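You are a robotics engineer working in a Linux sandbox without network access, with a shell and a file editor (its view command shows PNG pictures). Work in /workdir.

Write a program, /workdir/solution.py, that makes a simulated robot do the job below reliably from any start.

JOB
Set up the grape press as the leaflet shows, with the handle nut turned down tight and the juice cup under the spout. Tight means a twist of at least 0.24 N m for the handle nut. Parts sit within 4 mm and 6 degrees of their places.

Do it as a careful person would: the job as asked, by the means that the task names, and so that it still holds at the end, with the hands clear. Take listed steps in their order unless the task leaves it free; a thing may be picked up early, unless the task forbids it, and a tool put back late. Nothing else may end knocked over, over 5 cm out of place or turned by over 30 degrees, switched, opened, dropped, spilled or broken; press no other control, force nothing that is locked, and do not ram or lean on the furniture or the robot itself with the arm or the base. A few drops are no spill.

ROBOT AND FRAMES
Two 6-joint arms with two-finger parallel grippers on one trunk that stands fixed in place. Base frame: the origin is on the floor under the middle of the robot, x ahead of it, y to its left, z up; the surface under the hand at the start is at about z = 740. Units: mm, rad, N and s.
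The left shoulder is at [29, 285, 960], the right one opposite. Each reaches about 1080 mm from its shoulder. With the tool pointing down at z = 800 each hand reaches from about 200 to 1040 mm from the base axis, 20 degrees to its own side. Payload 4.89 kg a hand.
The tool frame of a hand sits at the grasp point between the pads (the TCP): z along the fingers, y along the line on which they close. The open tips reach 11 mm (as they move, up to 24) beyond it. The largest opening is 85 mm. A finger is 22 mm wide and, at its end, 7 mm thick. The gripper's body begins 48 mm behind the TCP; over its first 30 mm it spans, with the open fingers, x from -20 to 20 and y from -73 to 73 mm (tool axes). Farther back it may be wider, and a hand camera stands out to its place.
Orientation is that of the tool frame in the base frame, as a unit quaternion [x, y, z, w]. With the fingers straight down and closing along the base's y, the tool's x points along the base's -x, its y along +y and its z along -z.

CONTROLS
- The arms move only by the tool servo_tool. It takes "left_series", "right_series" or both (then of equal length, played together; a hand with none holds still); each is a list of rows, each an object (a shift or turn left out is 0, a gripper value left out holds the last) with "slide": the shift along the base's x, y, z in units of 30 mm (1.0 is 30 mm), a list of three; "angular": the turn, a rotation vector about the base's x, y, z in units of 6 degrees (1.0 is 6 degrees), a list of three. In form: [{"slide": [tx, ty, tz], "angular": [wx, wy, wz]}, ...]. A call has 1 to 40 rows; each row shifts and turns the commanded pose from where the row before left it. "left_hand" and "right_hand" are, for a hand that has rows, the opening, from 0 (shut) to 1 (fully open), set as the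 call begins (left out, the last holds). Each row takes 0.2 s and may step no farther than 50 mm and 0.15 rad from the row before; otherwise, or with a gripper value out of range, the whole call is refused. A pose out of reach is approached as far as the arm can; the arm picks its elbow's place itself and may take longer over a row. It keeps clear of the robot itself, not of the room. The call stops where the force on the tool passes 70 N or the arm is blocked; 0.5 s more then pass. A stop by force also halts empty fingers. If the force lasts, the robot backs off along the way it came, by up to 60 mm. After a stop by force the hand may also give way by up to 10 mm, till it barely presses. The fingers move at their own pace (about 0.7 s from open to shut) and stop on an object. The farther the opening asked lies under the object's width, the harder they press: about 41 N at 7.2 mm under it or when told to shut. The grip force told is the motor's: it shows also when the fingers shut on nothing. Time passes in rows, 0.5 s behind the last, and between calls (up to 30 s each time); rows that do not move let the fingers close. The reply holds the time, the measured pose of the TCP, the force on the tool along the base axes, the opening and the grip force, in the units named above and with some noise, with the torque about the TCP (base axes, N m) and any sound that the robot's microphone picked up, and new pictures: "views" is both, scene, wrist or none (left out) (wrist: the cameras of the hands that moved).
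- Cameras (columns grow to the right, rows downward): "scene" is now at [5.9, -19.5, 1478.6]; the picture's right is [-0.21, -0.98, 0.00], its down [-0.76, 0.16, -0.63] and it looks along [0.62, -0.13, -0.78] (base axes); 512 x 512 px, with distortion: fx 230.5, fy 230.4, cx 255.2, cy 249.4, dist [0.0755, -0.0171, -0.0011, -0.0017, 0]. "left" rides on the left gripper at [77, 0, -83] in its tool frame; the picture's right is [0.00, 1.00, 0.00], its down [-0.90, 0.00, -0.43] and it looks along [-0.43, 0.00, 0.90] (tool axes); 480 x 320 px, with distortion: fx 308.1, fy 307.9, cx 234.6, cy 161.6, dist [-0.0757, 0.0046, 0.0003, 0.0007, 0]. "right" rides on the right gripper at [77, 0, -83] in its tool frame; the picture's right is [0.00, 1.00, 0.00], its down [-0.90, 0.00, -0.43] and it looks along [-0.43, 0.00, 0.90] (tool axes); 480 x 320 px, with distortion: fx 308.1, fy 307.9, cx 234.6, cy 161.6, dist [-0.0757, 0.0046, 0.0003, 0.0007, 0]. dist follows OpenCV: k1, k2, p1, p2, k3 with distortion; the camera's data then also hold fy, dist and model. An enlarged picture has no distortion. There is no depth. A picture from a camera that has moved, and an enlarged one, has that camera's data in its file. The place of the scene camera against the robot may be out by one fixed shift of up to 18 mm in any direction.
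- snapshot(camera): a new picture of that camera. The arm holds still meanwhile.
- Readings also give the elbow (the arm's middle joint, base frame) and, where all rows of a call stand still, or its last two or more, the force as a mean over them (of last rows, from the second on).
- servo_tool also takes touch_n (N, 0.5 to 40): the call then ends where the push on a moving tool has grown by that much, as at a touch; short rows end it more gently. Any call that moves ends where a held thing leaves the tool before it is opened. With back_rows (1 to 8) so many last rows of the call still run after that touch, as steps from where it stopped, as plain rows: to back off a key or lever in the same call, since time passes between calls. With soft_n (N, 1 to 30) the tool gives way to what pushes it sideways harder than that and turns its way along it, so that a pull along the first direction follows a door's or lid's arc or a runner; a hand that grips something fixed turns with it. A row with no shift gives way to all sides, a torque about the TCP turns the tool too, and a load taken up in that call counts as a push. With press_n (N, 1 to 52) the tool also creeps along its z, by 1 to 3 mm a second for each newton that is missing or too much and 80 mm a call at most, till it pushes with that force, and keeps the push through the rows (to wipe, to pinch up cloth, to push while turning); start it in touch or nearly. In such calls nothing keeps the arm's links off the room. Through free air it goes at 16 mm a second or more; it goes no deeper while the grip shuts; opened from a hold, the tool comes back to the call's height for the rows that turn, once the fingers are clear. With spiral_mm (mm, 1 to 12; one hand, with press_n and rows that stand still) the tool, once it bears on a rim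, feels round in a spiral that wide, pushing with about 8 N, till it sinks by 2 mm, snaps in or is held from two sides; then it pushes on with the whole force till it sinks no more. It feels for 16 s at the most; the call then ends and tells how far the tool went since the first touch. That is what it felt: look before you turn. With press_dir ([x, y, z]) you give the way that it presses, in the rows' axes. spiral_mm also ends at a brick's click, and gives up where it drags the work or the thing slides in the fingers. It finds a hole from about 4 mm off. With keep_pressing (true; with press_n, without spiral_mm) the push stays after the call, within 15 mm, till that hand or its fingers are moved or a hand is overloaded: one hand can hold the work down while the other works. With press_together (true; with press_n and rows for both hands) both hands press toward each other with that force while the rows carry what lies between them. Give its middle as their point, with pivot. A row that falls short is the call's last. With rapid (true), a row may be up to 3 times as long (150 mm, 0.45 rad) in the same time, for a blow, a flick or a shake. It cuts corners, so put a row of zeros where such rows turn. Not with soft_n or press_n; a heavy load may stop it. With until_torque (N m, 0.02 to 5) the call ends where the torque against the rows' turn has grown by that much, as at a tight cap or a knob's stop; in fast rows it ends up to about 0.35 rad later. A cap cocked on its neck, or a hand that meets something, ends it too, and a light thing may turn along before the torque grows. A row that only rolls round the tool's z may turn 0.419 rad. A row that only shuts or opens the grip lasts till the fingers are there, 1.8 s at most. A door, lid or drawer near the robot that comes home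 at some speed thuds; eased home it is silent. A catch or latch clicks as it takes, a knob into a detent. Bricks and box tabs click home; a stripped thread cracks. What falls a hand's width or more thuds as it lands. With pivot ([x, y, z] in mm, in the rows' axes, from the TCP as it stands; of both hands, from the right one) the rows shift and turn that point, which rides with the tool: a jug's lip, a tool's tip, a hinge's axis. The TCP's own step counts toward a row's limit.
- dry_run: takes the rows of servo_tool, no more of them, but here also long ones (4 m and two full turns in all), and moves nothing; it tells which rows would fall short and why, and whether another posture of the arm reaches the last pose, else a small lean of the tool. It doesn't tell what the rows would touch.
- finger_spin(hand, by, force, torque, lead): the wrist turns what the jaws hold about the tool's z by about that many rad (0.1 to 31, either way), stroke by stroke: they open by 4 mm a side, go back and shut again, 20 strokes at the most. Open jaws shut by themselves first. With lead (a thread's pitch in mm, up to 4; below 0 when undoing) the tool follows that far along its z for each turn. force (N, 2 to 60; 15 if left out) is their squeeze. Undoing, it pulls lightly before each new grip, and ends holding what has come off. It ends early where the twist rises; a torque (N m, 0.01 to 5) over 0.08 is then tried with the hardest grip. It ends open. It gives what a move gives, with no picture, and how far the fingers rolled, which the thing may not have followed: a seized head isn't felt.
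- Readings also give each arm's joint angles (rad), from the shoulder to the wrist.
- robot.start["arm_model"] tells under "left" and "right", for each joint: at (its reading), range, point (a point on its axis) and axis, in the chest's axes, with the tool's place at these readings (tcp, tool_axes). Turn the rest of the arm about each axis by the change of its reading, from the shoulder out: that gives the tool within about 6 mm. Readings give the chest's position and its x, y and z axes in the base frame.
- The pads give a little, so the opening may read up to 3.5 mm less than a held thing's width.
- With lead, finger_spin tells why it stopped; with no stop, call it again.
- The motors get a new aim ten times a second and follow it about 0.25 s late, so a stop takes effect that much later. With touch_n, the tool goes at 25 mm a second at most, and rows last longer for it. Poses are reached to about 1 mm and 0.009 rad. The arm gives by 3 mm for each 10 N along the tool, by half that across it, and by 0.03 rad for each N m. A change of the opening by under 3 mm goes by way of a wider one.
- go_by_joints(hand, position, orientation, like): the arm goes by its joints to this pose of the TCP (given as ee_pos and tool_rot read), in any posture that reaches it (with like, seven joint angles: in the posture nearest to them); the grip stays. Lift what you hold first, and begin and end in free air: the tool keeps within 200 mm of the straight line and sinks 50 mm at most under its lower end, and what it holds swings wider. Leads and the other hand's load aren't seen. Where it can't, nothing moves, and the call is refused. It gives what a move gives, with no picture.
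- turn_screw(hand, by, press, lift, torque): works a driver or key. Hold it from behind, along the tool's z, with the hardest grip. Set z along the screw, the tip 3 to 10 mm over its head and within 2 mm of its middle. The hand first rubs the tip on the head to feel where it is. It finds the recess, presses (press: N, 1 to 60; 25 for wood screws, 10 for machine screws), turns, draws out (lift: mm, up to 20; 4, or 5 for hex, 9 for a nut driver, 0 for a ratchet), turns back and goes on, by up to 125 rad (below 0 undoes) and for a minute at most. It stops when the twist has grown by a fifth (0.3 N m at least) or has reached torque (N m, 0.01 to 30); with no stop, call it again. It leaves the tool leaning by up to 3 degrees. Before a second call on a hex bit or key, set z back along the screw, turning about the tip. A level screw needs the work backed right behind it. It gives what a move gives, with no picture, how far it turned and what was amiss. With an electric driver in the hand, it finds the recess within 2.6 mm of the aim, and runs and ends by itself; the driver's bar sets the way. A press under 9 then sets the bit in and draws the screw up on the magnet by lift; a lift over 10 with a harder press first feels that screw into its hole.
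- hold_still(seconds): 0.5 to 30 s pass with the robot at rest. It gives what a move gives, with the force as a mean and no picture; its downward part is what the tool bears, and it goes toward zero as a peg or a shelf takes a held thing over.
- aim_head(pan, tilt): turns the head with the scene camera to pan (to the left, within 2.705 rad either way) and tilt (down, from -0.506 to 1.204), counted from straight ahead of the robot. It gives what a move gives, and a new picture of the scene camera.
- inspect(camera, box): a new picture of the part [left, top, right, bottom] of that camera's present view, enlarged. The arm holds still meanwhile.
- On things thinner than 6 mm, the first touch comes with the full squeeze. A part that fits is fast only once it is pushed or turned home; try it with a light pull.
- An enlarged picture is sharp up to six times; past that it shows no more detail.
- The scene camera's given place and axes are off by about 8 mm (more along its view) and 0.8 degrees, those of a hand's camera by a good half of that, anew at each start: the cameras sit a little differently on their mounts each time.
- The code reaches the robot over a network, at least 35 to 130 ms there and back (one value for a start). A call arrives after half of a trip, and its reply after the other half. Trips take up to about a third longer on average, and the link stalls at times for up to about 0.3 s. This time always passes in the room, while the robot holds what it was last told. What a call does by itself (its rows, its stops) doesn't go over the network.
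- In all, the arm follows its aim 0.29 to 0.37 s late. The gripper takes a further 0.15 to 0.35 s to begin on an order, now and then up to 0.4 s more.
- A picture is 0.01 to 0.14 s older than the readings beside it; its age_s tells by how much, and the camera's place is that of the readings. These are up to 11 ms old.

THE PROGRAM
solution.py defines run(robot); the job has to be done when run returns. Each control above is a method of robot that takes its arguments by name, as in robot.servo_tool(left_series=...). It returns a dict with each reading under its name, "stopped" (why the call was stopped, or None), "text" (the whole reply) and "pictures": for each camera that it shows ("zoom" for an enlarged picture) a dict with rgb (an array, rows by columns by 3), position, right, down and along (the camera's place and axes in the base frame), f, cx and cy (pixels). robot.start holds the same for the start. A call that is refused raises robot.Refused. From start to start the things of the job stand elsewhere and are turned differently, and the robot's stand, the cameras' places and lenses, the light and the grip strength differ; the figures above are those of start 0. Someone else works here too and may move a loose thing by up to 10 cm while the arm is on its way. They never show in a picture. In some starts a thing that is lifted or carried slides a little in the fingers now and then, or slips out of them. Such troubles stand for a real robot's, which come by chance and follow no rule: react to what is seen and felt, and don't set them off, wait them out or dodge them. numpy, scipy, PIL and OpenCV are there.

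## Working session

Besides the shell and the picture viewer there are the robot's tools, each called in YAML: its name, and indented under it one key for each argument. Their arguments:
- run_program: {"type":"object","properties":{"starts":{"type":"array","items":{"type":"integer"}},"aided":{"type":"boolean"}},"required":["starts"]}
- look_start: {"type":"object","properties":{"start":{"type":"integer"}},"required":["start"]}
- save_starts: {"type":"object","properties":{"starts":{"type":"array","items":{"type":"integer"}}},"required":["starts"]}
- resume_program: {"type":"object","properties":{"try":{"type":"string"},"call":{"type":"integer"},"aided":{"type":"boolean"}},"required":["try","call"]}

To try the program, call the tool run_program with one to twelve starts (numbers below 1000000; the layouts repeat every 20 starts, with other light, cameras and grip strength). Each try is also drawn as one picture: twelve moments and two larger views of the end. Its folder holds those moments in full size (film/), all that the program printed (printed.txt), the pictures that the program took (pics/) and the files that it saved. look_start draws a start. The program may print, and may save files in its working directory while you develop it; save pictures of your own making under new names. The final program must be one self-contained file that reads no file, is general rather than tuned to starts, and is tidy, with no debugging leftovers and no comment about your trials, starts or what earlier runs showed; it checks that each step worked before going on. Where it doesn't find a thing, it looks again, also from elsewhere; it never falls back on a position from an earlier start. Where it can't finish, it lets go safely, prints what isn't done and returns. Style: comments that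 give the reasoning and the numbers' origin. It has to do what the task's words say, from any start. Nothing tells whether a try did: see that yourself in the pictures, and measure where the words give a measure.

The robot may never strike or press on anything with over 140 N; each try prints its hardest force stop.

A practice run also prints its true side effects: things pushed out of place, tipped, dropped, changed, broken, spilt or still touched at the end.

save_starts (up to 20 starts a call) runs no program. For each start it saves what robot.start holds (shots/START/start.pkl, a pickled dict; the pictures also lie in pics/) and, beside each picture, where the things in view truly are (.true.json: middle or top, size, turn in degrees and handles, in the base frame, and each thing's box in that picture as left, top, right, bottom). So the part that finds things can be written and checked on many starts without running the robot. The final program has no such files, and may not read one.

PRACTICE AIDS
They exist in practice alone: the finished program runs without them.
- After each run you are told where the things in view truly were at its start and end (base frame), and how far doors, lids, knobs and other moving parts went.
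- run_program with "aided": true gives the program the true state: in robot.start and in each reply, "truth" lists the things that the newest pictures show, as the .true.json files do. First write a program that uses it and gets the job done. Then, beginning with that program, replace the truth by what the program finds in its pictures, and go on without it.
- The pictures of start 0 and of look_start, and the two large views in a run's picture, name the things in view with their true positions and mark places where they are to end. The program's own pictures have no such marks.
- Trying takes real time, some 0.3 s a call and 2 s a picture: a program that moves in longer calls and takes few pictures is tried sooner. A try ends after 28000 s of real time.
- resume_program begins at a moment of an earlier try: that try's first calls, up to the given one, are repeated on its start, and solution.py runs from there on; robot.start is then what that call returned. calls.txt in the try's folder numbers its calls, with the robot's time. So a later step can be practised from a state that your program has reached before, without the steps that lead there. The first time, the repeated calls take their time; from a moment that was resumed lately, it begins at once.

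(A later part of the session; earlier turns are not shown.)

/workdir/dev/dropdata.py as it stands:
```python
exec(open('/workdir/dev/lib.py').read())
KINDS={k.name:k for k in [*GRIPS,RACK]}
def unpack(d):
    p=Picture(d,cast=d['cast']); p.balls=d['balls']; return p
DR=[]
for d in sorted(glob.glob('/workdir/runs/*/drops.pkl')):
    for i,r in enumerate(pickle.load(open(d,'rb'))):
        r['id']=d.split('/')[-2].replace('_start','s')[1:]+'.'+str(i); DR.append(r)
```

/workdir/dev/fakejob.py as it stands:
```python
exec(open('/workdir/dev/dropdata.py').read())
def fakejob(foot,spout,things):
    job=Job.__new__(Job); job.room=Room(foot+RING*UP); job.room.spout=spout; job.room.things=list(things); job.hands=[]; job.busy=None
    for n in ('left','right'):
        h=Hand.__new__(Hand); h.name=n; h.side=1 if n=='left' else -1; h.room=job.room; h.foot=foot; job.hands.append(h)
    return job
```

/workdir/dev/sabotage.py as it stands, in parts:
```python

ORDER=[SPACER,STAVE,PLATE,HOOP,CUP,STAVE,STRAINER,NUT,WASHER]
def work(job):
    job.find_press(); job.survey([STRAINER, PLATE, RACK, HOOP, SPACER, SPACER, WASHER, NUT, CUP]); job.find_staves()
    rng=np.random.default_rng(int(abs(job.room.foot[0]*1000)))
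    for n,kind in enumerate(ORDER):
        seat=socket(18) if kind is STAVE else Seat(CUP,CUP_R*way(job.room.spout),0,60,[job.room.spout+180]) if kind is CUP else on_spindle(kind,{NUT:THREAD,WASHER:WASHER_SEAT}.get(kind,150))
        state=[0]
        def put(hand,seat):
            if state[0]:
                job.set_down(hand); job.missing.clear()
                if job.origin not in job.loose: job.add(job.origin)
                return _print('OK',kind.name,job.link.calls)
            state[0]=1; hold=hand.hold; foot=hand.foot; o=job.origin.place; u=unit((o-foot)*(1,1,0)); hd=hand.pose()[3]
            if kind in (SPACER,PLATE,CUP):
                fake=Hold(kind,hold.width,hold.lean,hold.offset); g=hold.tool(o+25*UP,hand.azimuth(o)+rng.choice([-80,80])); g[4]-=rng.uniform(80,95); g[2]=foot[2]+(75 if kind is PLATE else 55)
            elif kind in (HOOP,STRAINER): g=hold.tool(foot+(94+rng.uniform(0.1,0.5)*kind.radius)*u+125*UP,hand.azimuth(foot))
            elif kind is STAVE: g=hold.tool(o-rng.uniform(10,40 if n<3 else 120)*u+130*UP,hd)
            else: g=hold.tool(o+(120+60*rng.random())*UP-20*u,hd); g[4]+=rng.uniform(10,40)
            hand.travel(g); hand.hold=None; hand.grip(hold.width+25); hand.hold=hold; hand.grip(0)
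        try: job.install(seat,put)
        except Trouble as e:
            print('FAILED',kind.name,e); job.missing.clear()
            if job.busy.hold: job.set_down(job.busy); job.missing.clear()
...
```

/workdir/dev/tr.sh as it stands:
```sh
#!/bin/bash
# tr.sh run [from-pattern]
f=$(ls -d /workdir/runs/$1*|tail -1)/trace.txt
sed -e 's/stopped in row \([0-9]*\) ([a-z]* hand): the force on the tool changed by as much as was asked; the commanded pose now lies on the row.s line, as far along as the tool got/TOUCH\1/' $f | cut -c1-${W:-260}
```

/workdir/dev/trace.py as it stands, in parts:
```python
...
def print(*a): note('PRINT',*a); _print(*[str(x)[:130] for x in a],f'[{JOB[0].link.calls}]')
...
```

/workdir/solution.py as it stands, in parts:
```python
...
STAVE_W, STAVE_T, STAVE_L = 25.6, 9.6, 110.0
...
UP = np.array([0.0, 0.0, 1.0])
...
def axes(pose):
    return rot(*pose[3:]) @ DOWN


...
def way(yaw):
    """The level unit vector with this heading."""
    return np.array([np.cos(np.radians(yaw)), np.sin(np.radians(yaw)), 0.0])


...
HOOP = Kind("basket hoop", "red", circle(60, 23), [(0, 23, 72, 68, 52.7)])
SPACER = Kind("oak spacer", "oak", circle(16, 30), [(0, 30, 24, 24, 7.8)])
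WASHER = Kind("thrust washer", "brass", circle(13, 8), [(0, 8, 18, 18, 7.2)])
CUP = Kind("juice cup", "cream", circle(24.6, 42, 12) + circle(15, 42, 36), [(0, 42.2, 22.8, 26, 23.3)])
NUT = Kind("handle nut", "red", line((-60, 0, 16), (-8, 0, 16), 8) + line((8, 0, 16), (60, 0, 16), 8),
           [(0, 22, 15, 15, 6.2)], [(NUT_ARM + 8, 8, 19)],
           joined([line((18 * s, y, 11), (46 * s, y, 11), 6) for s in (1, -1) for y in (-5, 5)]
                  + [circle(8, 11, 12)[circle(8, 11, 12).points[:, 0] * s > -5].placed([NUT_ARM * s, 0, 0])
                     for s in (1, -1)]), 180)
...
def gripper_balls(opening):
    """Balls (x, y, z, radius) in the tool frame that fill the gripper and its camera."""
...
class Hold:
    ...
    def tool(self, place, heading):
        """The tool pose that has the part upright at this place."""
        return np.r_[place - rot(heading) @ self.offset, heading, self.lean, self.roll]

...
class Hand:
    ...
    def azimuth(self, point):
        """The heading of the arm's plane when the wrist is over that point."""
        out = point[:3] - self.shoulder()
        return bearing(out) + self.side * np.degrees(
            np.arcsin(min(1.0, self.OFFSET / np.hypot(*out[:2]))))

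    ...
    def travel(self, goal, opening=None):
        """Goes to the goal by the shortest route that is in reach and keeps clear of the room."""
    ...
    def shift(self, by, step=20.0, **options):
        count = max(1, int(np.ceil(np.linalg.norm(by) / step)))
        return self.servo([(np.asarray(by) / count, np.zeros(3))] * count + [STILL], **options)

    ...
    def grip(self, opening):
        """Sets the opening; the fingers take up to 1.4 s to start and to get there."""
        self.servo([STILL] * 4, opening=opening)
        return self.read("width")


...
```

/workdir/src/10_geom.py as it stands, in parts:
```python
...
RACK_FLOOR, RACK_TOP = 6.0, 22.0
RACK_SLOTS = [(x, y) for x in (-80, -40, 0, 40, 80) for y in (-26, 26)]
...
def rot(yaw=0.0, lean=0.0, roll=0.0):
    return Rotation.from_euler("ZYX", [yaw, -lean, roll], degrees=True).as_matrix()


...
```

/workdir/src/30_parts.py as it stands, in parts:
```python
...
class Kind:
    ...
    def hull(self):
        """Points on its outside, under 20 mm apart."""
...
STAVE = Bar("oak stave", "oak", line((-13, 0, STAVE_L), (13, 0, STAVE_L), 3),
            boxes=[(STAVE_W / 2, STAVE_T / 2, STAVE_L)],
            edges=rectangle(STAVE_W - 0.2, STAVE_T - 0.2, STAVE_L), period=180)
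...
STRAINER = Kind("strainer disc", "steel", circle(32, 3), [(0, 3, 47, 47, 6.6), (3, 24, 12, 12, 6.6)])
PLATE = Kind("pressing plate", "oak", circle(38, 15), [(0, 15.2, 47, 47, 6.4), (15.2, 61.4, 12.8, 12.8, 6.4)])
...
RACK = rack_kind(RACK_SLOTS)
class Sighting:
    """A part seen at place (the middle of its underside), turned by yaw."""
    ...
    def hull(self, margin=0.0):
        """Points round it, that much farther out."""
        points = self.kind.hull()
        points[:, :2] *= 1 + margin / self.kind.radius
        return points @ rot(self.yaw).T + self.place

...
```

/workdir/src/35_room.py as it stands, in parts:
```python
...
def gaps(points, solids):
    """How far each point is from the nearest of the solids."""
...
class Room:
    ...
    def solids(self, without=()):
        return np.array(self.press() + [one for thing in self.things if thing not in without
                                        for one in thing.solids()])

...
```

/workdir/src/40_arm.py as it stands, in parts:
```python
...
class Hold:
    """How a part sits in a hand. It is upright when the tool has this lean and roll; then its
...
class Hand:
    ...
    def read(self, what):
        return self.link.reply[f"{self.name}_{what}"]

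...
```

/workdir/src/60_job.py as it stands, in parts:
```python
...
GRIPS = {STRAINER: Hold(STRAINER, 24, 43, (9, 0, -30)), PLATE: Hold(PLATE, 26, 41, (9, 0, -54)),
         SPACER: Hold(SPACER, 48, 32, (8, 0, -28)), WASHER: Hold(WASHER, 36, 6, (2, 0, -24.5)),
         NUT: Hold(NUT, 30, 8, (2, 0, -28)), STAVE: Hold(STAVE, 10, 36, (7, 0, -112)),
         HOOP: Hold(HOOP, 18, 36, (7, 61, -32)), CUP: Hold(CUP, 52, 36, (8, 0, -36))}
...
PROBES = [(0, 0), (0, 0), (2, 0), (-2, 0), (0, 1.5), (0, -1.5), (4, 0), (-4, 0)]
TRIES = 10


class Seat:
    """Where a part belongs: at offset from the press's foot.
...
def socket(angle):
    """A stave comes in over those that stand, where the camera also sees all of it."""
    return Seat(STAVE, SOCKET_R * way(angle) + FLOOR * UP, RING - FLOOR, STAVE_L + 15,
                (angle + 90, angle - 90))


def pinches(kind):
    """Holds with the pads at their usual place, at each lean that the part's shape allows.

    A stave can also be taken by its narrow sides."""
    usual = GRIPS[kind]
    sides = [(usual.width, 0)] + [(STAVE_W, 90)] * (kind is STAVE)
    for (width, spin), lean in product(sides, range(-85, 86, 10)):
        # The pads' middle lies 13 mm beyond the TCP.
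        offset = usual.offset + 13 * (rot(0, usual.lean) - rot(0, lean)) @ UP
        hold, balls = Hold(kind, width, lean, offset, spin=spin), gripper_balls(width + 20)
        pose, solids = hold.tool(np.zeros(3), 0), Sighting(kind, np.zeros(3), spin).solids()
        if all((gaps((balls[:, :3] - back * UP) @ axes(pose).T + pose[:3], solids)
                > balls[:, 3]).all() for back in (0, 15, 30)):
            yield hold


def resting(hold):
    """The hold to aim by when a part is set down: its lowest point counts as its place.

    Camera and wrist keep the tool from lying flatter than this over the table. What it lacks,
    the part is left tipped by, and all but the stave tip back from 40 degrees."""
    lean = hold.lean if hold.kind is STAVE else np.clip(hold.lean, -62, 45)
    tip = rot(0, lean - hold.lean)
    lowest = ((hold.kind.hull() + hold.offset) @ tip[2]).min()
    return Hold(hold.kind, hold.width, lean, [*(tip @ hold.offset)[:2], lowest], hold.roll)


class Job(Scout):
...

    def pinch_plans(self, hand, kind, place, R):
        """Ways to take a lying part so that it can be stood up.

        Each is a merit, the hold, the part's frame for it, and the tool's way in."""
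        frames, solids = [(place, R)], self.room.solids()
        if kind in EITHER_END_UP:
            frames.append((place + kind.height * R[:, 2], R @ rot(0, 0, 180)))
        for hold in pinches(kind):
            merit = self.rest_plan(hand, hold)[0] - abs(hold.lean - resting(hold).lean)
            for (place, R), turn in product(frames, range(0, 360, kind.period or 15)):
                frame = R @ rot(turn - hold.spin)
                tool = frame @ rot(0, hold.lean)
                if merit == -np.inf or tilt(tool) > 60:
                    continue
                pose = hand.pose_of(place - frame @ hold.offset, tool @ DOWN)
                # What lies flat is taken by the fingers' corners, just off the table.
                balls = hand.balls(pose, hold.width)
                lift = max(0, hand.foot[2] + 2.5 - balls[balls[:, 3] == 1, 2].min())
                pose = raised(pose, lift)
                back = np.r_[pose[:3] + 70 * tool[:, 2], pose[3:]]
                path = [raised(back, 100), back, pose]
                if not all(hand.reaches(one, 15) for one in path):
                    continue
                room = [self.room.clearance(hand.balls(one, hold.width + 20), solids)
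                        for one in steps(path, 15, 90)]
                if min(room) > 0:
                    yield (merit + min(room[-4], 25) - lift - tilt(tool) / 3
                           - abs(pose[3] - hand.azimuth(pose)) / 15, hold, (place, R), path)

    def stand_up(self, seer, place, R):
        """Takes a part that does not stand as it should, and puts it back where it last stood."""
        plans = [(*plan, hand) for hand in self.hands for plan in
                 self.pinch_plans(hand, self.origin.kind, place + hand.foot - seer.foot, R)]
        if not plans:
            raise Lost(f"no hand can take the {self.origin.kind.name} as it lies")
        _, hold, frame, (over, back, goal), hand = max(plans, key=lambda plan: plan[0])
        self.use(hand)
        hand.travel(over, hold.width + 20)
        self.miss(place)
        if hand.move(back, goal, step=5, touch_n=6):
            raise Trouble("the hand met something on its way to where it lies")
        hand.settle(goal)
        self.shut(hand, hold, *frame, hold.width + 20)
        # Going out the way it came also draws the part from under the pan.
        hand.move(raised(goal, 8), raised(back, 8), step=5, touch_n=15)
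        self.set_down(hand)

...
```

View /workdir/tmp/a.png

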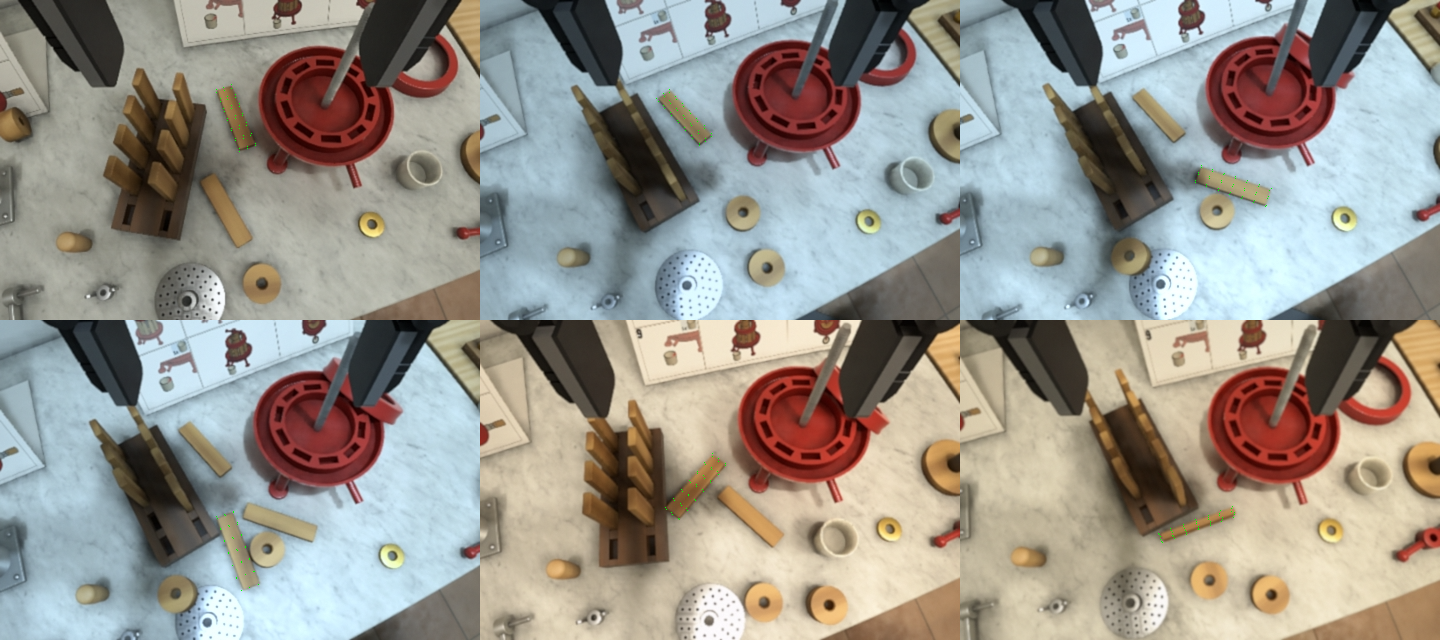

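```bash
cd /workdir && cat > /tmp/t5.py <<'E'
exec(open('/workdir/dev/fakejob.py').read())
import inspect
rng=np.random.default_rng(int(sys.argv[1]))
src=open('src/60_job.py').read(); i=src.index('    def pinch_plans'); j=src.index('    def stand_up')
import textwrap
exec(textwrap.dedent(src[i:j]).replace('hold.width + 20','hold.width + WIDER')); Job.pinch_plans=pinch_plans
base=[h for h in pinches(STAVE) if h.spin and abs(h.lean)<=65]
allp=[h for h in pinches(STAVE) if h.spin]
def deeper(H,ds): return [Hold(STAVE,h.width,h.lean,h.offset+(0,0,d),spin=90) for h in H for d in ds]
recs=[r for r in DR if r['id'].endswith('.0')]; out=[]
for n in range(40):
    r=recs[n%5]; foot=r['foot']; T=[Sighting(KINDS[a],p,y) for a,p,y in r['things']]
    rack=next(t for t in T if t.kind is RACK); slots=sorted([rack.place+rot(rack.yaw)@(x,y,RACK_FLOOR) for x,y in RACK_SLOTS],key=lambda p:p[0])
    k=rng.integers(10); rest=[t for t in T if t.kind not in (STRAINER,PLATE,STAVE)]; A=rng.permutation(np.arange(18,360,36))
    inst=lambda m:[Sighting(STAVE,foot+socket(r['spout']+a).offset,r['spout']+a+90) for a in A[:m]]
    now=rest+inst(k)+[Sighting(STAVE,p,rack.yaw) for p in slots[k+1:]]; late=rest+inst(9)
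    job=fakejob(foot,r['spout'],now)
    while 1:
        c=slots[k]+(foot-slots[k])*rng.uniform(0,0.5)+np.r_[rng.normal(0,55,2),0]; c[2]=foot[2]+4.8; R=rot(rng.uniform(0,360),0,90); place=c-55*R[:,2]
        if gaps(STAVE.hull()@R.T+place,job.room.solids()).min()>0: break
    row=[]
    for things,WIDER,H,free in ((now,20,base,0),(now,10,base,0),(late,10,base,0),(late,10,deeper(base,(0,20,40)),0),(late,10,deeper(allp,(0,20,40)),0),(now,10,deeper(allp,(0,20,45)),1),(late,10,deeper(allp,(0,20,45)),1)):
        job=fakejob(foot,r['spout'],things); job.origin=Sighting(STAVE,slots[k],rack.yaw); pinches=lambda kind:H
        if free: job.rest_plan=lambda h,H:(0,)
        row.append(any(True for h in job.hands for p in job.pinch_plans(h,STAVE,place,R)))
    out.append(row)
o=np.array(out); print(o.mean(0),'cum',np.maximum.accumulate(o,1).mean(0))
E
export OMP_NUM_THREADS=1; (python /tmp/t5.py 0 & python /tmp/t5.py 1; wait)
```

```text
[0.4  0.45 0.57 0.65 0.7  0.65 0.7 ] cum [0.4  0.45 0.57 0.65 0.7  0.7  0.7 ]
[0.2  0.2  0.4  0.57 0.62 0.55 0.7 ] cum [0.2  0.2  0.4  0.57 0.62 0.7  0.7 ]
```

```bash
cd /workdir && python - <<'E'
def sub(f,a,b,n=1):
    s=open(f).read(); assert s.count(a)==n,(f,a,s.count(a)); open(f,'w').write(s.replace(a,b))
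f='src/60_job.py'
s=open(f).read()
i,j=s.index('def pinches'),s.index('def resting')
s=s[:i]+'''def pinches(kind):
    """Holds with the pads at their usual place, at each lean that the part's shape allows.

    A stave can also be taken by its narrow sides, and farther from its end."""
    usual = GRIPS[kind]
    sides, depths, most = [(usual.width, 0)], [0], 85
    if kind is STAVE:
        sides, depths, most = sides + [(STAVE_W, 90)], [0, 20, 40], 75
    for (width, spin), depth, lean in product(sides, depths, range(-most, most + 1, 10)):
        # The pads' middle lies 13 mm beyond the TCP.
        offset = usual.offset + depth * UP + 13 * (rot(0, usual.lean) - rot(0, lean)) @ UP
        hold, balls = Hold(kind, width, lean, offset, spin=spin), gripper_balls(width + ROOM)
        pose, solids = hold.tool(np.zeros(3), 0), Sighting(kind, np.zeros(3), spin).solids()
        if all((gaps((balls[:, :3] - back * UP) @ axes(pose).T + pose[:3], solids)
                > balls[:, 3]).all() for back in (0, 15, 30)):
            yield hold


'''+s[j:]
s=s.replace('hold.width + 20','hold.width + ROOM')
open(f,'w').write(s)
sub(f,'TRIES = 10\n','''TRIES = 10
ROOM = 13                               # of opening round a lying part, which is seen to 3 mm
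FLATTEST = (-62, 45)                    # leans at which wrist and camera still clear the table
''')
sub(f,'''    Camera and wrist keep the tool from lying flatter than this over the table. What it lacks,
    the part is left tipped by, and all but the stave tip back from 40 degrees."""
    lean = hold.lean if hold.kind is STAVE else np.clip(hold.lean, -62, 45)
''','''    Where the tool cannot lie flat enough, the part is left tipped by up to 40 degrees and falls
    onto its base. A stave has to be upright, but its slot holds it high over the table."""
    lean = hold.lean if hold.kind is STAVE else np.clip(hold.lean, *FLATTEST)
''')
sub(f,'abs(hold.lean - resting(hold).lean)','abs(hold.lean - np.clip(hold.lean, *FLATTEST))')
s=open('dev/sabotage.py').read()
i,j=s.index("            if kind in (SPACER,PLATE,CUP):"),s.index("        try: job.install")
s=s[:i]+'''            if kind in (SPACER,PLATE,CUP,NUT):
                for a in rng.permutation([-130,-100,-70,-40,40,70,100,130]):
                    g=hold.tool(o+25*UP,hand.azimuth(o)+a); g[4]-=90 if kind is not NUT else 0; g[2]=foot[2]+(78 if kind is PLATE else 45 if kind is not NUT else 150)
                    if kind is NUT: g[5]=55
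                    try: hand.travel(g); break
                    except Trouble: pass
                if kind is not NUT: hand.shift(-40*UP,step=4,touch_n=4)
            else:
                if kind in (HOOP,STRAINER): g=hold.tool(foot+(94+rng.uniform(0.1,0.5)*kind.radius)*u+125*UP,hand.azimuth(foot))
                elif kind is STAVE: g=hold.tool(o-rng.uniform(10,60)*u+130*UP-(50*way(hd) if n<3 else 0),hd)
                else: g=hold.tool(o+(120+60*rng.random())*UP-20*u,hd); g[4]+=rng.uniform(10,40)
                hand.travel(g)
            hand.hold=None; hand.grip(hold.width+25); hand.shift(40*UP); hand.hold=hold; hand.grip(0)
'''+s[j:]
s=s.replace('ORDER=[SPACER,STAVE,PLATE,HOOP,CUP,STAVE,STRAINER,NUT,WASHER]','ORDER=[NUT,STAVE,PLATE,SPACER,STRAINER,STAVE]')
open('dev/sabotage.py','w').write(s)
E
cat src/*.py dev/trace.py dev/sabotage.py > solution.py; python -c "exec(open('solution.py').read())"
```

```text
(no output)
```

run_program:
  starts: [12,15]
  aided: true

```text
start 12: the program ran to its end; ended at 976 s after 368 calls; force stops 0; side effects: none; picture: runs/027_start12/film.png
truly, at the start (base frame, mm): strainer disc middle [587.0, 209.0, 752.0], turned 86.0 degrees; pressing plate middle [645.0, -289.0, 771.0], turned 96.0 degrees; oak spacer middle [581.0, 113.0, 755.0], turned 81.0 degrees; oak spacer middle [567.0, 5.0, 755.0], turned -83.0 degrees; thrust washer middle [609.0, -60.0, 744.0], turned 18.0 degrees; oak stave middle [715.0, 261.0, 801.0], turned 155.0 degrees; oak stave middle [751.0, 244.0, 801.0], turned 155.0 degrees; oak stave middle [787.0, 228.0, 801.0], turned 155.0 degrees; oak stave middle [824.0, 211.0, 801.0], turned 155.0 degrees; oak stave middle [860.0, 194.0, 801.0], turned 155.0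 degrees; oak stave middle [693.0, 214.0, 801.0], turned 155.0 degrees; oak stave middle [729.0, 197.0, 801.0], turned 155.0 degrees; oak stave middle [766.0, 180.0, 801.0], turned 155.0 degrees; oak stave middle [802.0, 164.0, 801.0], turned 155.0 degrees; oak stave middle [838.0, 147.0, 801.0], turned 155.0 degrees; basket hoop middle [846.0, -255.0, 751.0], turned 90.0 degrees
truly, at the end (base frame, mm): strainer disc middle [649.0, 148.0, 752.0], turned 89.0 degrees; pressing plate middle [646.0, -289.0, 771.0], turned -67.0 degrees; oak spacer middle [562.0, 111.0, 755.0], turned 78.0 degrees; oak spacer middle [567.0, 4.0, 755.0], turned -88.0 degrees; thrust washer middle [609.0, -60.0, 744.0], turned 18.0 degrees; oak stave middle [715.0, 262.0, 801.0], turned 155.0 degrees; oak stave middle [751.0, 245.0, 801.0], turned 155.0 degrees; oak stave middle [788.0, 228.0, 801.0], turned 155.0 degrees; oak stave middle [824.0, 211.0, 801.0], turned 155.0 degrees; oak stave middle [860.0, 194.0, 801.0], turned 155.0 degrees; oak stave middle [645.0, 223.0, 795.0], turned 154.0 degrees; oak stave middle [729.0, 198.0, 801.0], turned 155.0 degrees; oak stave middle [766.0, 181.0, 801.0], turned 155.0 degrees; oak stave middle [802.0, 164.0, 801.0], turned 155.0 degrees; oak stave middle [838.0, 147.0, 801.0], turned 155.0 degrees; basket hoop middle [846.0, -255.0, 751.0], turned 90.0 degrees
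handle nut: the fingers shut to 0 mm, not to 30 mm [52]
handle nut: no hand has room to take it there [61]
handle nut: no hand has room to take it there [62]
handle nut: no hand has room to take it there [63]
handle nut: no hand has room to take it there [64]
handle nut: no hand has room to take it there [65]
handle nut: no hand has room to take it there [66]
handle nut: no hand has room to take it there [67]
handle nut: no hand has room to take it there [68]
handle nut: no hand has room to take it there [69]
FAILED handle nut 10 tries with the handle nut failed [70]
oak stave: the fingers have closed on less than they held [81]
OK oak stave 109
pressing plate: the fingers have closed on less than they held [121]
pressing plate: it lay at 90 degrees, and has been put back [142]
OK pressing plate 164
oak spacer: the fingers have closed on less than they held [175]
oak spacer: it lay at 90 degrees, and has been put back [198]
OK oak spacer 224
strainer disc: the fingers have closed on less than they held [238]
FAILED strainer disc no hand can take the strainer disc as it lies [296]
oak stave: the fingers have closed on less than they held [311]
oak stave: the hand met something on its way to where it lies [323]
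oak stave: it lay at 90 degrees, and has been put back [352]
OK oak stave 367
The press is set up. [367]

start 15: the program ran to its end; ended at 2721 s after 798 calls; force stops 0; side effects: gp nut on the floor; picture: runs/027_start15/film.png
truly, at the start (base frame, mm): strainer disc middle [453.0, 158.0, 752.0], turned 91.0 degrees; pressing plate middle [477.0, -335.0, 771.0], turned 104.0 degrees; oak spacer middle [430.0, 53.0, 755.0], turned 103.0 degrees; oak spacer middle [510.0, 50.0, 755.0], turned 100.0 degrees; thrust washer middle [423.0, -116.0, 744.0], turned -75.0 degrees; oak stave middle [568.0, 173.0, 801.0], turned -173.0 degrees; oak stave middle [607.0, 178.0, 801.0], turned -173.0 degrees; oak stave middle [647.0, 183.0, 801.0], turned -173.0 degrees; oak stave middle [687.0, 188.0, 801.0], turned -173.0 degrees; oak stave middle [726.0, 193.0, 801.0], turned -173.0 degrees; oak stave middle [574.0, 121.0, 801.0], turned -173.0 degrees; oak stave middle [614.0, 126.0, 801.0], turned -173.0 degrees; oak stave middle [654.0, 131.0, 801.0], turned -173.0 degrees; oak stave middle [693.0, 136.0, 801.0], turned -173.0 degrees; oak stave middle [733.0, 141.0, 801.0], turned -173.0 degrees; basket hoop middle [679.0, -301.0, 751.0], turned 74.0 degrees
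truly, at the end (base frame, mm): strainer disc middle [502.0, 15.0, 755.0], turned 31.0 degrees; pressing plate middle [464.0, -396.0, 771.0], turned -118.0 degrees; oak spacer middle [429.0, 53.0, 755.0], turned 161.0 degrees; oak spacer middle [497.0, 62.0, 755.0], turned 101.0 degrees; thrust washer middle [423.0, -116.0, 744.0], turned -75.0 degrees; oak stave middle [603.0, 171.0, 812.0], turned -169.0 degrees; oak stave middle [607.0, 184.0, 801.0], turned -173.0 degrees; oak stave middle [653.0, 188.0, 802.0], turned -173.0 degrees; oak stave middle [687.0, 188.0, 801.0], turned -173.0 degrees; oak stave middle [727.0, 193.0, 801.0], turned -173.0 degrees; oak stave middle [574.0, 121.0, 801.0], turned -173.0 degrees; oak stave middle [614.0, 121.0, 801.0], turned -173.0 degrees; oak stave middle [654.0, 132.0, 801.0], turned -173.0 degrees; oak stave middle [693.0, 137.0, 801.0], turned -173.0 degrees; oak stave middle [733.0, 141.0, 801.0], turned -173.0 degrees; basket hoop middle [679.0, -301.0, 751.0], turned 74.0 degrees
handle nut: the fingers have closed on less than they held [59]
FAILED handle nut the handle nut was not found again [221]
oak stave: the fingers have closed on less than they held [232]
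oak stave: it lay at 0 degrees, and has been put back [259]
OK oak stave 281
pressing plate: the fingers have closed on less than they held [294]
pressing plate: the fingers shut to 0 mm, not to 26 mm [316]
pressing plate: the fingers shut to 0 mm, not to 26 mm [336]
pressing plate: the fingers shut to 0 mm, not to 26 mm [356]
pressing plate: the fingers shut to 0 mm, not to 26 mm [376]
pressing plate: the fingers shut to 0 mm, not to 26 mm [396]
pressing plate: the fingers shut to 0 mm, not to 26 mm [416]
pressing plate: the fingers shut to 0 mm, not to 26 mm [436]
pressing plate: the fingers shut to 0 mm, not to 26 mm [456]
pressing plate: the fingers shut to 0 mm, not to 26 mm [476]
FAILED pressing plate 10 tries with the pressing plate failed [477]
oak spacer: the fingers have closed on less than they held [490]
oak spacer: it lay at 90 degrees, and has been put back [513]
OK oak spacer 539
strainer disc: the fingers have closed on less than they held [551]
FAILED strainer disc no hand can take the strainer disc as it lies [561]
oak stave: the fingers have closed on less than they held [573]
oak stave: the hand met something on its way to where it lies [597]
oak stave: the oak stave was not found again [776]
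OK oak stave 797
The press is set up. [797]
```

```bash
cd /workdir && W=170 dev/tr.sh 027_start12 | grep -v "lyin+\|find \| cal \|no hand has room\| grasp " | cut -c1-150| sed -n 1,60p; echo; W=150 dev/tr.sh 027_start15 | grep -v "lyin+\|find \| cal \| grasp " | awk -F'[][ ]' '($2>220 && $2<345) || ($2>545 && $2<625)'
```

```text
[52 t118] PRINT handle nut: the fingers shut to 0 mm, not to 30 mm
[61 t140] lying handle nut q 0.86 mid [ 576.7 -283.3  748.8] tilt 0.78 truth None None
[70 t189] PRINT FAILED handle nut 10 tries with the handle nut failed
[79 t207] SOUND ['heard: thud']
[81 t211] PRINT oak stave: the fingers have closed on less than they held
[91 t227] lying oak stave q 0.99 mid [653.7 218.9 797.4] tilt 0.15 truth [ 1.3 -0.9 -2.4] 0
[105 t273] lowered oak stave -0.16 calls 4 [-1.3 -0.4  8.9] 39.70
[106 t274] TOUCH {'touch_n': 8} [-129.3  259.7    5.8] [ 0.1 -0.2  0.8] 10.00
[107 t274] setdown oak stave pose [643.3 223.2 857.4 -23.5  36.4  -0.3] part [ 0.32  0.35 -0.16] tilt 0.41
[118 t303] TOUCH {'touch_n': 4} [-137.2 -312.8   44.8] [-1.4 -0.5 -0.2] 25.10
[121 t308] PRINT pressing plate: the fingers have closed on less than they held
[132 t330] lying pressing plate q 0.90 mid [ 642.5 -322.   786.3] tilt 90.31 truth [-0.5  1.   0.7] 90
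[135 t354] pinch right pressing plate lean -55 spin 0 pose [ 643.6 -301.5  795.7  -92.4   35.1   -0.6]
[136 t356] width 25.00
[139 t368] TOUCH {'touch_n': 8} [-133.8 -248.7    0.6] [0.2 1.3 1.3] 25.00
[140 t368] setdown pressing plate pose [ 655.5 -292.6  792.3  -19.9  -54.7    0.3] part [0.75 0.55 0.77] tilt 0.20
[142 t372] PRINT pressing plate: it lay at 90 degrees, and has been put back
[151 t387] lying pressing plate q 0.94 mid [ 646.9 -290.1  770.5] tilt 0.11 truth [-0.9  1.1  0.5] 0
[161 t414] TOUCH {'touch_n': 8} [-133.  -249.1    0.1] [-0.5 -0.1  0. ] 25.50
[162 t414] setdown pressing plate pose [ 638.7 -289.5  794.3   -0.1   41.1   -0.1] part [ 0.34 -0.08  0.12] tilt 0.16
[172 t436] TOUCH {'touch_n': 4} [-207.     8.6   23.9] [-0.2  0.4  1.7] 47.70
[175 t442] PRINT oak spacer: the fingers have closed on less than they held
[187 t471] lying oak spacer q 0.98 mid [564.  -18.7 762.4] tilt 89.89 truth [-2.   1.7  1.6] 90
[191 t493] pinch right oak spacer lean 35 spin 0 pose [559.8  -6.9 769.9  78.9 -52.4 -25.4]
[192 t495] width 47.80
[195 t506] TOUCH {'touch_n': 8} [-212.6   44.3   -0.2] [ 0.8  0.4 -0.8] 47.80
[196 t506] setdown oak spacer pose [561.3  -0.2 767.4  29.7  34.9   0.5] part [ 0.54 -0.16 -0.24] tilt 0.42
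[198 t510] PRINT oak spacer: it lay at 90 degrees, and has been put back
[208 t531] lying oak spacer q 0.94 mid [566.1   2.6 753.8] tilt 0.23 truth [-0.1  1.4  1.2] 0
[221 t555] TOUCH {'touch_n': 8} [-212.8   43.3    0.2] [ 0.6 -0.2 -0.1] 47.90
[222 t555] setdown oak spacer pose [560.    7.  768.6 -30.1  32.3   0.1] part [ 0.62 -0.38  0.2 ] tilt 0.13
[238 t585] PRINT strainer disc: the fingers have closed on less than they held
[248 t601] lying strainer disc q 0.23 mid [697.5  10.8 779.9] tilt 104.60 truth [-48.5 137.2 -27.9] 180
[257 t634] lying strainer disc q 0.17 mid [909.4 -21.8 777.1] tilt 150.85 truth [-260.4  169.8  -25.1] 180
[263 t661] lying strainer disc q 0.45 mid [ 845.8 -258.2  755.3] tilt 156.00 truth [-196.8  406.2   -3.3] 180
[269 t684] lying strainer disc q 0.19 mid [ 700.5 -338.7  778. ] tilt 109.08 truth [-51.5 486.7 -26. ] 180
[277 t708] lying strainer disc q 0.21 mid [ 594.8 -459.3  783.4] tilt 109.70 truth [ 54.2 607.3 -31.4] 180
[287 t744] lying strainer disc q 0.19 mid [905.4 -73.4 778.3] tilt 150.23 truth [-256.4  221.4  -26.3] 180
[296 t772] lying strainer disc q 0.89 mid [649.1 147.  750.7] tilt 179.45 truth [-0.1  1.   1.3] 180
[296 t772] PRINT FAILED strainer disc no hand can take the strainer disc as it lies
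[309 t806] SOUND ['heard: thud']
[311 t809] PRINT oak stave: the fingers have closed on less than they held
[321 t825] lying oak stave q 0.95 mid [612.2 268.4 745. ] tilt 90.00 truth [-0.17  0.56 -0.01] 90
[323 t865] TOUCH {'touch_n': 6} None [ 0.5  0.1 -1.2] 38.40
[323 t865] PRINT oak stave: the hand met something on its way to where it lies
[332 t880] lying oak stave q 0.95 mid [612.1 268.4 745. ] tilt 90.00 truth [-0.08  0.55 -0.01] 90
[337 t917] pinch left oak stave lean -65 spin 90 pose [602.1 274.7 766.9 -29.8  24.8   0.5]
[338 t919] width 26.20
[348 t940] lowered oak stave -4.85 calls 8 [ 1.   0.4 -1.2] 39.90
[349 t942] TOUCH {'touch_n': 8} [-133.4  261.9    0.2] [-0.3  0.4  0.5] 26.20
[350 t942] setdown oak stave pose [ 636.8  201.3  806.9 -113.5  -65.6    0.5] part [ 0.8  0.4 -5.8] tilt 0.50
[352 t945] PRINT oak stave: it lay at 90 degrees, and has been put back
[363 t968] TOUCH {'touch_n': 12} [-136.7  263.5    5.9] [0.2 0.  1.4] 10.00
[363 t968] lowered oak stave -0.06 calls 3 [0.2 0.  1.4] 40.30
[364 t969] TOUCH {'touch_n': 8} [-136.8  263.4    5.9] [ 0.3 -0.7  1.7] 10.00
[365 t969] setdown oak stave pose [635.8 225.7 858.5 -26.7  36.1   0.5] part [ 0.06  0.17 -0.06] tilt 0.54
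[367 t973] PRINT The press is set up.
[368 t976] cpu 344.32 foot [780.  -40.3 740.3] spout 180.01

[221 t1024] PRINT FAILED handle nut the handle nut was not found again
[230 t1047] SOUND ['heard: thud']
[232 t1050] PRINT oak stave: the fingers have closed on less than they held
[242 t1067] lying oak stave q 0.98 mid [528.5 127.1 795.2] tilt 0.36 truth [ 0.47 -0.11 -0.16] 0
[248 t1112] pinch left oak stave lean 5 spin 0 pose [528.2 126.5 854.    7.8   4.8   0.4]
[249 t1114] width 9.90
[255 t1128] lowered oak stave -0.18 calls 4 [-2.7  0.9  7.6] 20.80
[256 t1130] TOUCH {'touch_n': 8} [-58.9 264.5   4.7] [ 0.3 -1.3 -0.5] 9.90
[257 t1130] setdown oak stave pose [571.5 175.4 858.5   7.8   5.   -0.3] part [ 2.7  1.5 -1.3] tilt 0.36
[259 t1133] PRINT oak stave: it lay at 0 degrees, and has been put back
[277 t1163] lowered oak stave -0.19 calls 5 [ 0.7  0.3 10.8] 20.60
[278 t1165] TOUCH {'touch_n': 8} [-59.8 264.5  -0.5] [ 0.3 -0.3  0.3] 10.20
[279 t1165] setdown oak stave pose [562.3 173.7 850.5   8.5  36.5  -0.1] part [ 0.8  0.3 -6.5] tilt 0.73
[289 t1190] STOP stopped in row 28 (left hand): the arm was blocked (forearm on something outside); the commanded pose is now the measured one {} [-19
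[291 t1196] TOUCH {'touch_n': 4} [-167.1 -307.8   55.8] [ 0.5 -0.6  0. ] 25.00
[294 t1202] PRINT pressing plate: the fingers have closed on less than they held
[305 t1223] lying pressing plate q 0.96 mid [ 463.  -396.7  771.2] tilt 0.03 truth [ 1.   0.7 -0.2] 0
[316 t1251] PRINT pressing plate: the fingers shut to 0 mm, not to 26 mm
[325 t1266] lying pressing plate q 0.94 mid [ 463.1 -396.4  771.3] tilt 0.03 truth [ 0.91  0.36 -0.29] 0
[336 t1292] PRINT pressing plate: the fingers shut to 0 mm, not to 26 mm
[551 t1769] PRINT strainer disc: the fingers have closed on less than they held
[561 t1787] lying strainer disc q 0.91 mid [502.2  14.6 753.3] tilt 165.29 truth [-0.2  0.4  1.7] 165
[561 t1787] PRINT FAILED strainer disc no hand can take the strainer disc as it lies
[573 t1826] PRINT oak stave: the fingers have closed on less than they held
[583 t1842] lying oak stave q 0.60 mid [608.4 188.3 818.5] tilt 9.89 truth [ -1.4  -4.3 -17.5] 8
[589 t1882] lying oak stave q 0.52 mid [674.9 135.4 799.6] tilt 39.33 truth [18.1  1.6  1.4] 0
[595 t1915] lying oak stave q 0.79 mid [605.7 166.5 797.4] tilt 44.25 truth [-1.7  4.5 14.6] 43
[597 t1948] TOUCH {'touch_n': 6} None [-0.6  0.4  0.7] 22.90
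[597 t1948] PRINT oak stave: the hand met something on its way to where it lies
[606 t1963] lying oak stave q 0.60 mid [585.5 162.7 790.7] tilt 44.35 truth [18.5  8.3 21.3] 43
[612 t1997] lying oak stave q 0.58 mid [702.8 126.7 755.7] tilt 82.55 truth [-9.8 10.3 45.3] 0
[618 t2032] lying oak stave q 0.62 mid [663.9 190.2 815.6] tilt 11.26 truth [-10.9  -2.2 -13.6] 10
```

```bash
cd /workdir && python dev/show.py '027_start12' '^\[(5.|6.|9.|1[2-9].|2[89].|3..) .*\] (lying|pinch|setdown)' 24 6 0.6; cp tmp/a.png tmp/b.png;  python dev/show.py '027_start15' '^\[(24.|25.|30.|31.|33.|56.|58.|59.|60.) .*\] (lying|pinch|setdown|lyin\+ press)' 18 6 0.6
```

```text
17
11
```

View /workdir/tmp/b.png

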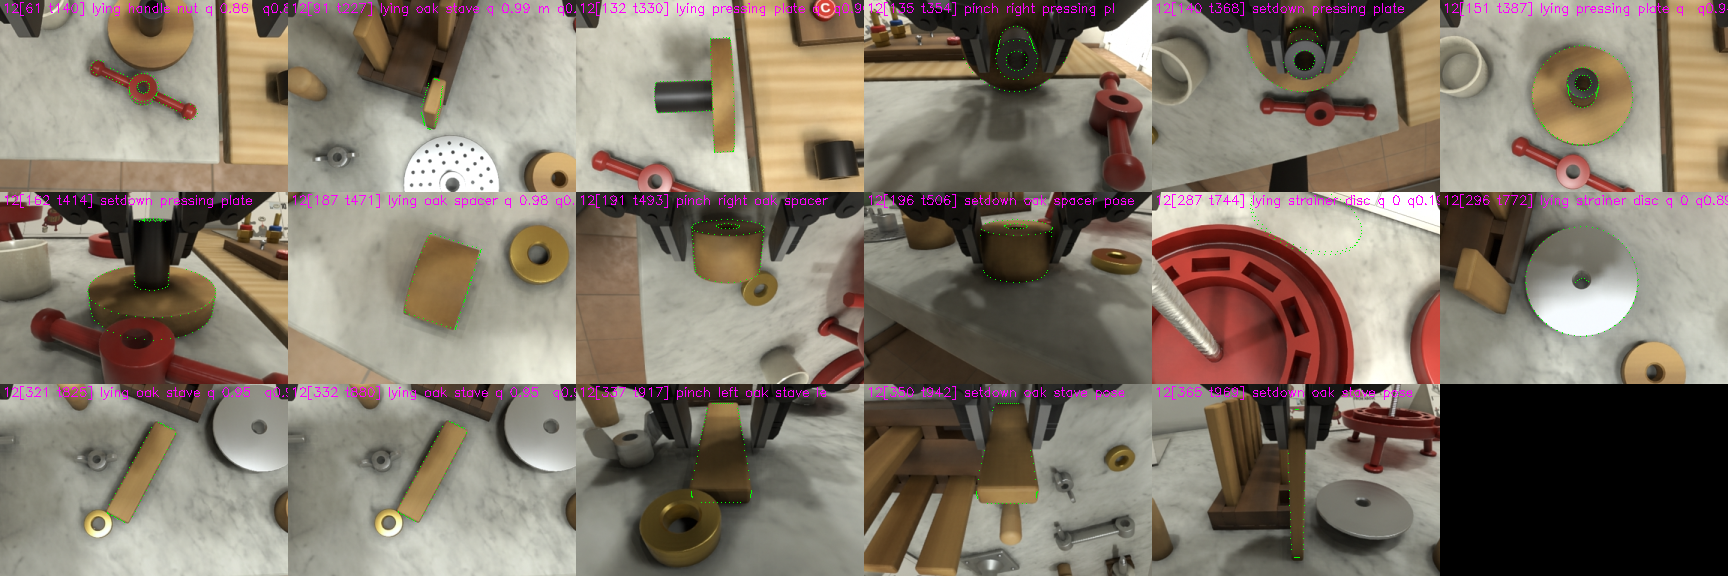

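View /workdir/tmp/a.png

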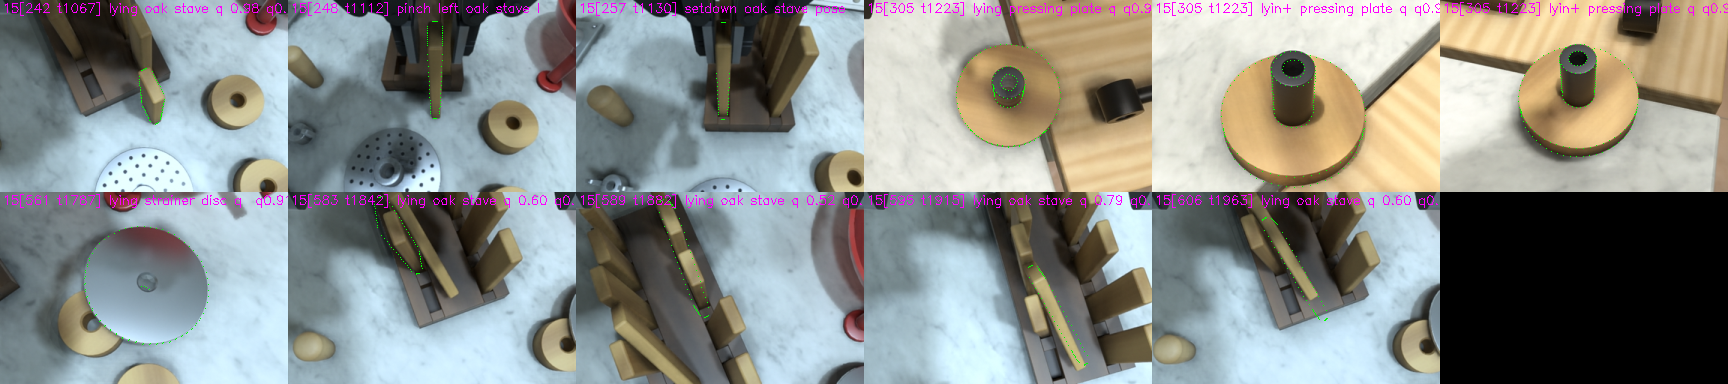

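```bash
cd /workdir && ls runs/027_start15 | head -20; sed -n '306,317p' runs/027_start15/calls.txt | cut -c1-260; W=200 dev/tr.sh 027_start15 | grep "grasp press\|STOP"| cut -c1-260 | head; W=200 dev/tr.sh 027_start12 | grep "handle nut" | head -8; python dev/show.py '027_start1*' '^\[(30.|31.|32.) .*\] grasp press|grasp handle' 6 3 0.8
```

```text
calls.txt
film
film.png
log.pkl
pics
printed.txt
solution.py
trace.txt
306 1239.8 s servo_tool
307 1239.9 s inspect
308 1240.9 s servo_tool
309 1241.8 s servo_tool
310 1242.8 s servo_tool
311 1243.8 s servo_tool
312 1244.7 s servo_tool
313 1245.7 s servo_tool
314 1246.6 s servo_tool
315 1249.0 s servo_tool
316 1251.1 s servo_tool
317 1253.3 s servo_tool
[283 t1173] grasp pressing plate shift [ 0. -0.  0.] yaw 0 q 0.82 truth [-1.3  0.1  0.3]
[289 t1190] STOP stopped in row 28 (left hand): the arm was blocked (forearm on something outside); the commanded pose is now the measured one {} [-192.7 -289.5  112.9] [ 0.  -0.4 -2.1] 25.00
[307 t1240] grasp pressing plate shift [0. 0. 0.] yaw 0 q 0.94 truth [ 0.68  0.37 -0.34]
[327 t1280] grasp pressing plate shift [0. 0. 0.] yaw 0 q 0.94 truth [ 0.71  0.11 -0.34]
[347 t1321] grasp pressing plate shift [-0.  0.  0.] yaw 0 q 0.95 truth [ 0.4   0.42 -0.34]
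[367 t1365] grasp pressing plate shift [ 0.01 -0.    0.  ] yaw 0 q 0.92 truth [ 0.43  0.49 -0.34]
[387 t1408] grasp pressing plate shift [-0.01 -0.    0.  ] yaw 0 q 0.91 truth [ 0.5   0.5  -0.34]
[407 t1450] grasp pressing plate shift [ 0. -0.  0.] yaw 0 q 0.92 truth [ 0.54  0.36 -0.34]
[427 t1493] grasp pressing plate shift [-0.  0.  0.] yaw 0 q 0.93 truth [ 0.32  0.53 -0.34]
[447 t1539] grasp pressing plate shift [ 0. -0.  0.] yaw 0 q 0.94 truth [ 0.65  0.28 -0.34]
[34 t50] find 1.50 handle nut 0.89@546,-235 0.43@821,-89 0.41@783,-70
[47 t107] grasp handle nut shift [-0.   -0.02  0.  ] yaw -0.02 q 0.68 truth None
[52 t118] PRINT handle nut: the fingers shut to 0 mm, not to 30 mm
[55 t125] find 1.50 handle nut 0.80@575,-283 0.35@787,-87 0.35@716,-126
[61 t140] lying handle nut q 0.86 mid [ 576.7 -283.3  748.8] tilt 0.78 truth None None
[61 t140] lyin+ handle nut q 0.86 mid [ 576.7 -283.3  748.8] tilt 0.78 truth None None
[61 t140] lyin+ handle nut q 0.86 mid [ 576.7 -283.3  748.8] tilt 0.78 truth None None
[61 t140] PRINT handle nut: no hand has room to take it there
4
```

View /workdir/tmp/a.png

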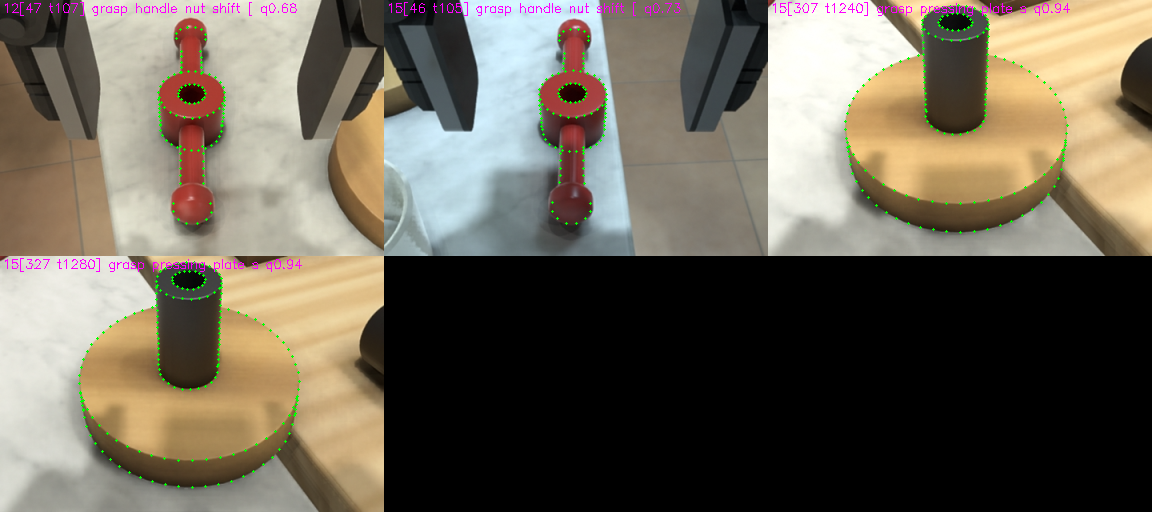

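```bash
cd /workdir && cat > solution.py <<'E'
def run(robot):
    s=robot.start
    for h in ('left','right'): print(h,s[h+'_ee_pos'],s[h+'_elbow'],s[h+'_joint angles'])
    h='left' if s['left_ee_pos'][2]<s['right_ee_pos'][2] else 'right'
    rows=[{"slide":[0.5,-0.5,-0.3]}]*3+[{"slide":[0,0,-0.3]}]*3
    print(robot.dry_run(**{h+'_series':rows})['text'][:600])
    r=robot.servo_tool(**{h+'_series':rows}); print(r['stopped'],'|',r['text'][:500])
E
```

```text
(no output)
```

resume_program:
  try: "027_start15"
  call: 307

```text
start 15: the program ran to its end; ended at 1242 s after 2 calls; force stops 0; side effects: gp nut on the floor; picture: runs/028_start15/film.png
truly, at the start (base frame, mm): strainer disc middle [453.0, 158.0, 752.0], turned 91.0 degrees; pressing plate middle [477.0, -335.0, 771.0], turned 104.0 degrees; oak spacer middle [430.0, 53.0, 755.0], turned 103.0 degrees; oak spacer middle [510.0, 50.0, 755.0], turned 100.0 degrees; thrust washer middle [423.0, -116.0, 744.0], turned -75.0 degrees; oak stave middle [568.0, 173.0, 801.0], turned -173.0 degrees; oak stave middle [607.0, 178.0, 801.0], turned -173.0 degrees; oak stave middle [647.0, 183.0, 801.0], turned -173.0 degrees; oak stave middle [687.0, 188.0, 801.0], turned -173.0 degrees; oak stave middle [726.0, 193.0, 801.0], turned -173.0 degrees; oak stave middle [574.0, 121.0, 801.0], turned -173.0 degrees; oak stave middle [614.0, 126.0, 801.0], turned -173.0 degrees; oak stave middle [654.0, 131.0, 801.0], turned -173.0 degrees; oak stave middle [693.0, 136.0, 801.0], turned -173.0 degrees; oak stave middle [733.0, 141.0, 801.0], turned -173.0 degrees; basket hoop middle [679.0, -301.0, 751.0], turned 74.0 degrees
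truly, at the end (base frame, mm): strainer disc middle [453.0, 158.0, 752.0], turned 91.0 degrees; pressing plate middle [464.0, -396.0, 771.0], turned -118.0 degrees; oak spacer middle [430.0, 53.0, 755.0], turned 103.0 degrees; oak spacer middle [510.0, 50.0, 755.0], turned 100.0 degrees; thrust washer middle [423.0, -116.0, 744.0], turned -75.0 degrees; oak stave middle [567.0, 174.0, 801.0], turned -172.0 degrees; oak stave middle [608.0, 178.0, 801.0], turned -173.0 degrees; oak stave middle [647.0, 183.0, 801.0], turned -173.0 degrees; oak stave middle [687.0, 188.0, 801.0], turned -173.0 degrees; oak stave middle [727.0, 193.0, 801.0], turned -173.0 degrees; oak stave middle [574.0, 122.0, 801.0], turned -173.0 degrees; oak stave middle [614.0, 127.0, 801.0], turned -173.0 degrees; oak stave middle [654.0, 132.0, 801.0], turned -173.0 degrees; oak stave middle [693.0, 137.0, 801.0], turned -173.0 degrees; oak stave middle [733.0, 142.0, 801.0], turned -173.0 degrees; basket hoop middle [679.0, -301.0, 751.0], turned 74.0 degrees
left [417.8, 519.2, 1097.8] [-51.0, 331.2, 1360.7] [-0.635, -0.347, 0.0, 1.969, 1.62, 1.576, -0.635]
right [412.3, -365.4, 883.7] [31.4, -412.5, 1382.0] [-0.056, -0.056, 0.0, 2.772, 3.286, 1.82, 0.372]
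every row is in reach
None | clock: 1242.0
left_ee_pos: [417.9, 519.1, 1097.8]
left_tool_rot: [0.0, 1.0, 0.002, -0.002]
left_ft_force: [-0.5, 0.7, 0.0]
left_ft_torque: [0.0, 0.0, -0.01]
left_width: 0.0
left_grasp_force: 14.6
left_joint angles: [-0.635, -0.347, 0.0, 1.969, 1.62, 1.576, -0.635]
left_elbow: [-51.0, 331.2, 1360.7]
right_ee_pos: [457.4, -410.5, 829.9]
right_tool_rot: [0.237, 0.923, -0.074, 0.294]
right_ft_force: [-0.8, 1.1, -0.2]
right_ft_torque: [-0.01, 0.0, 0.04]
right_width: 52.1
right_grasp_force: 0.1
right_
```

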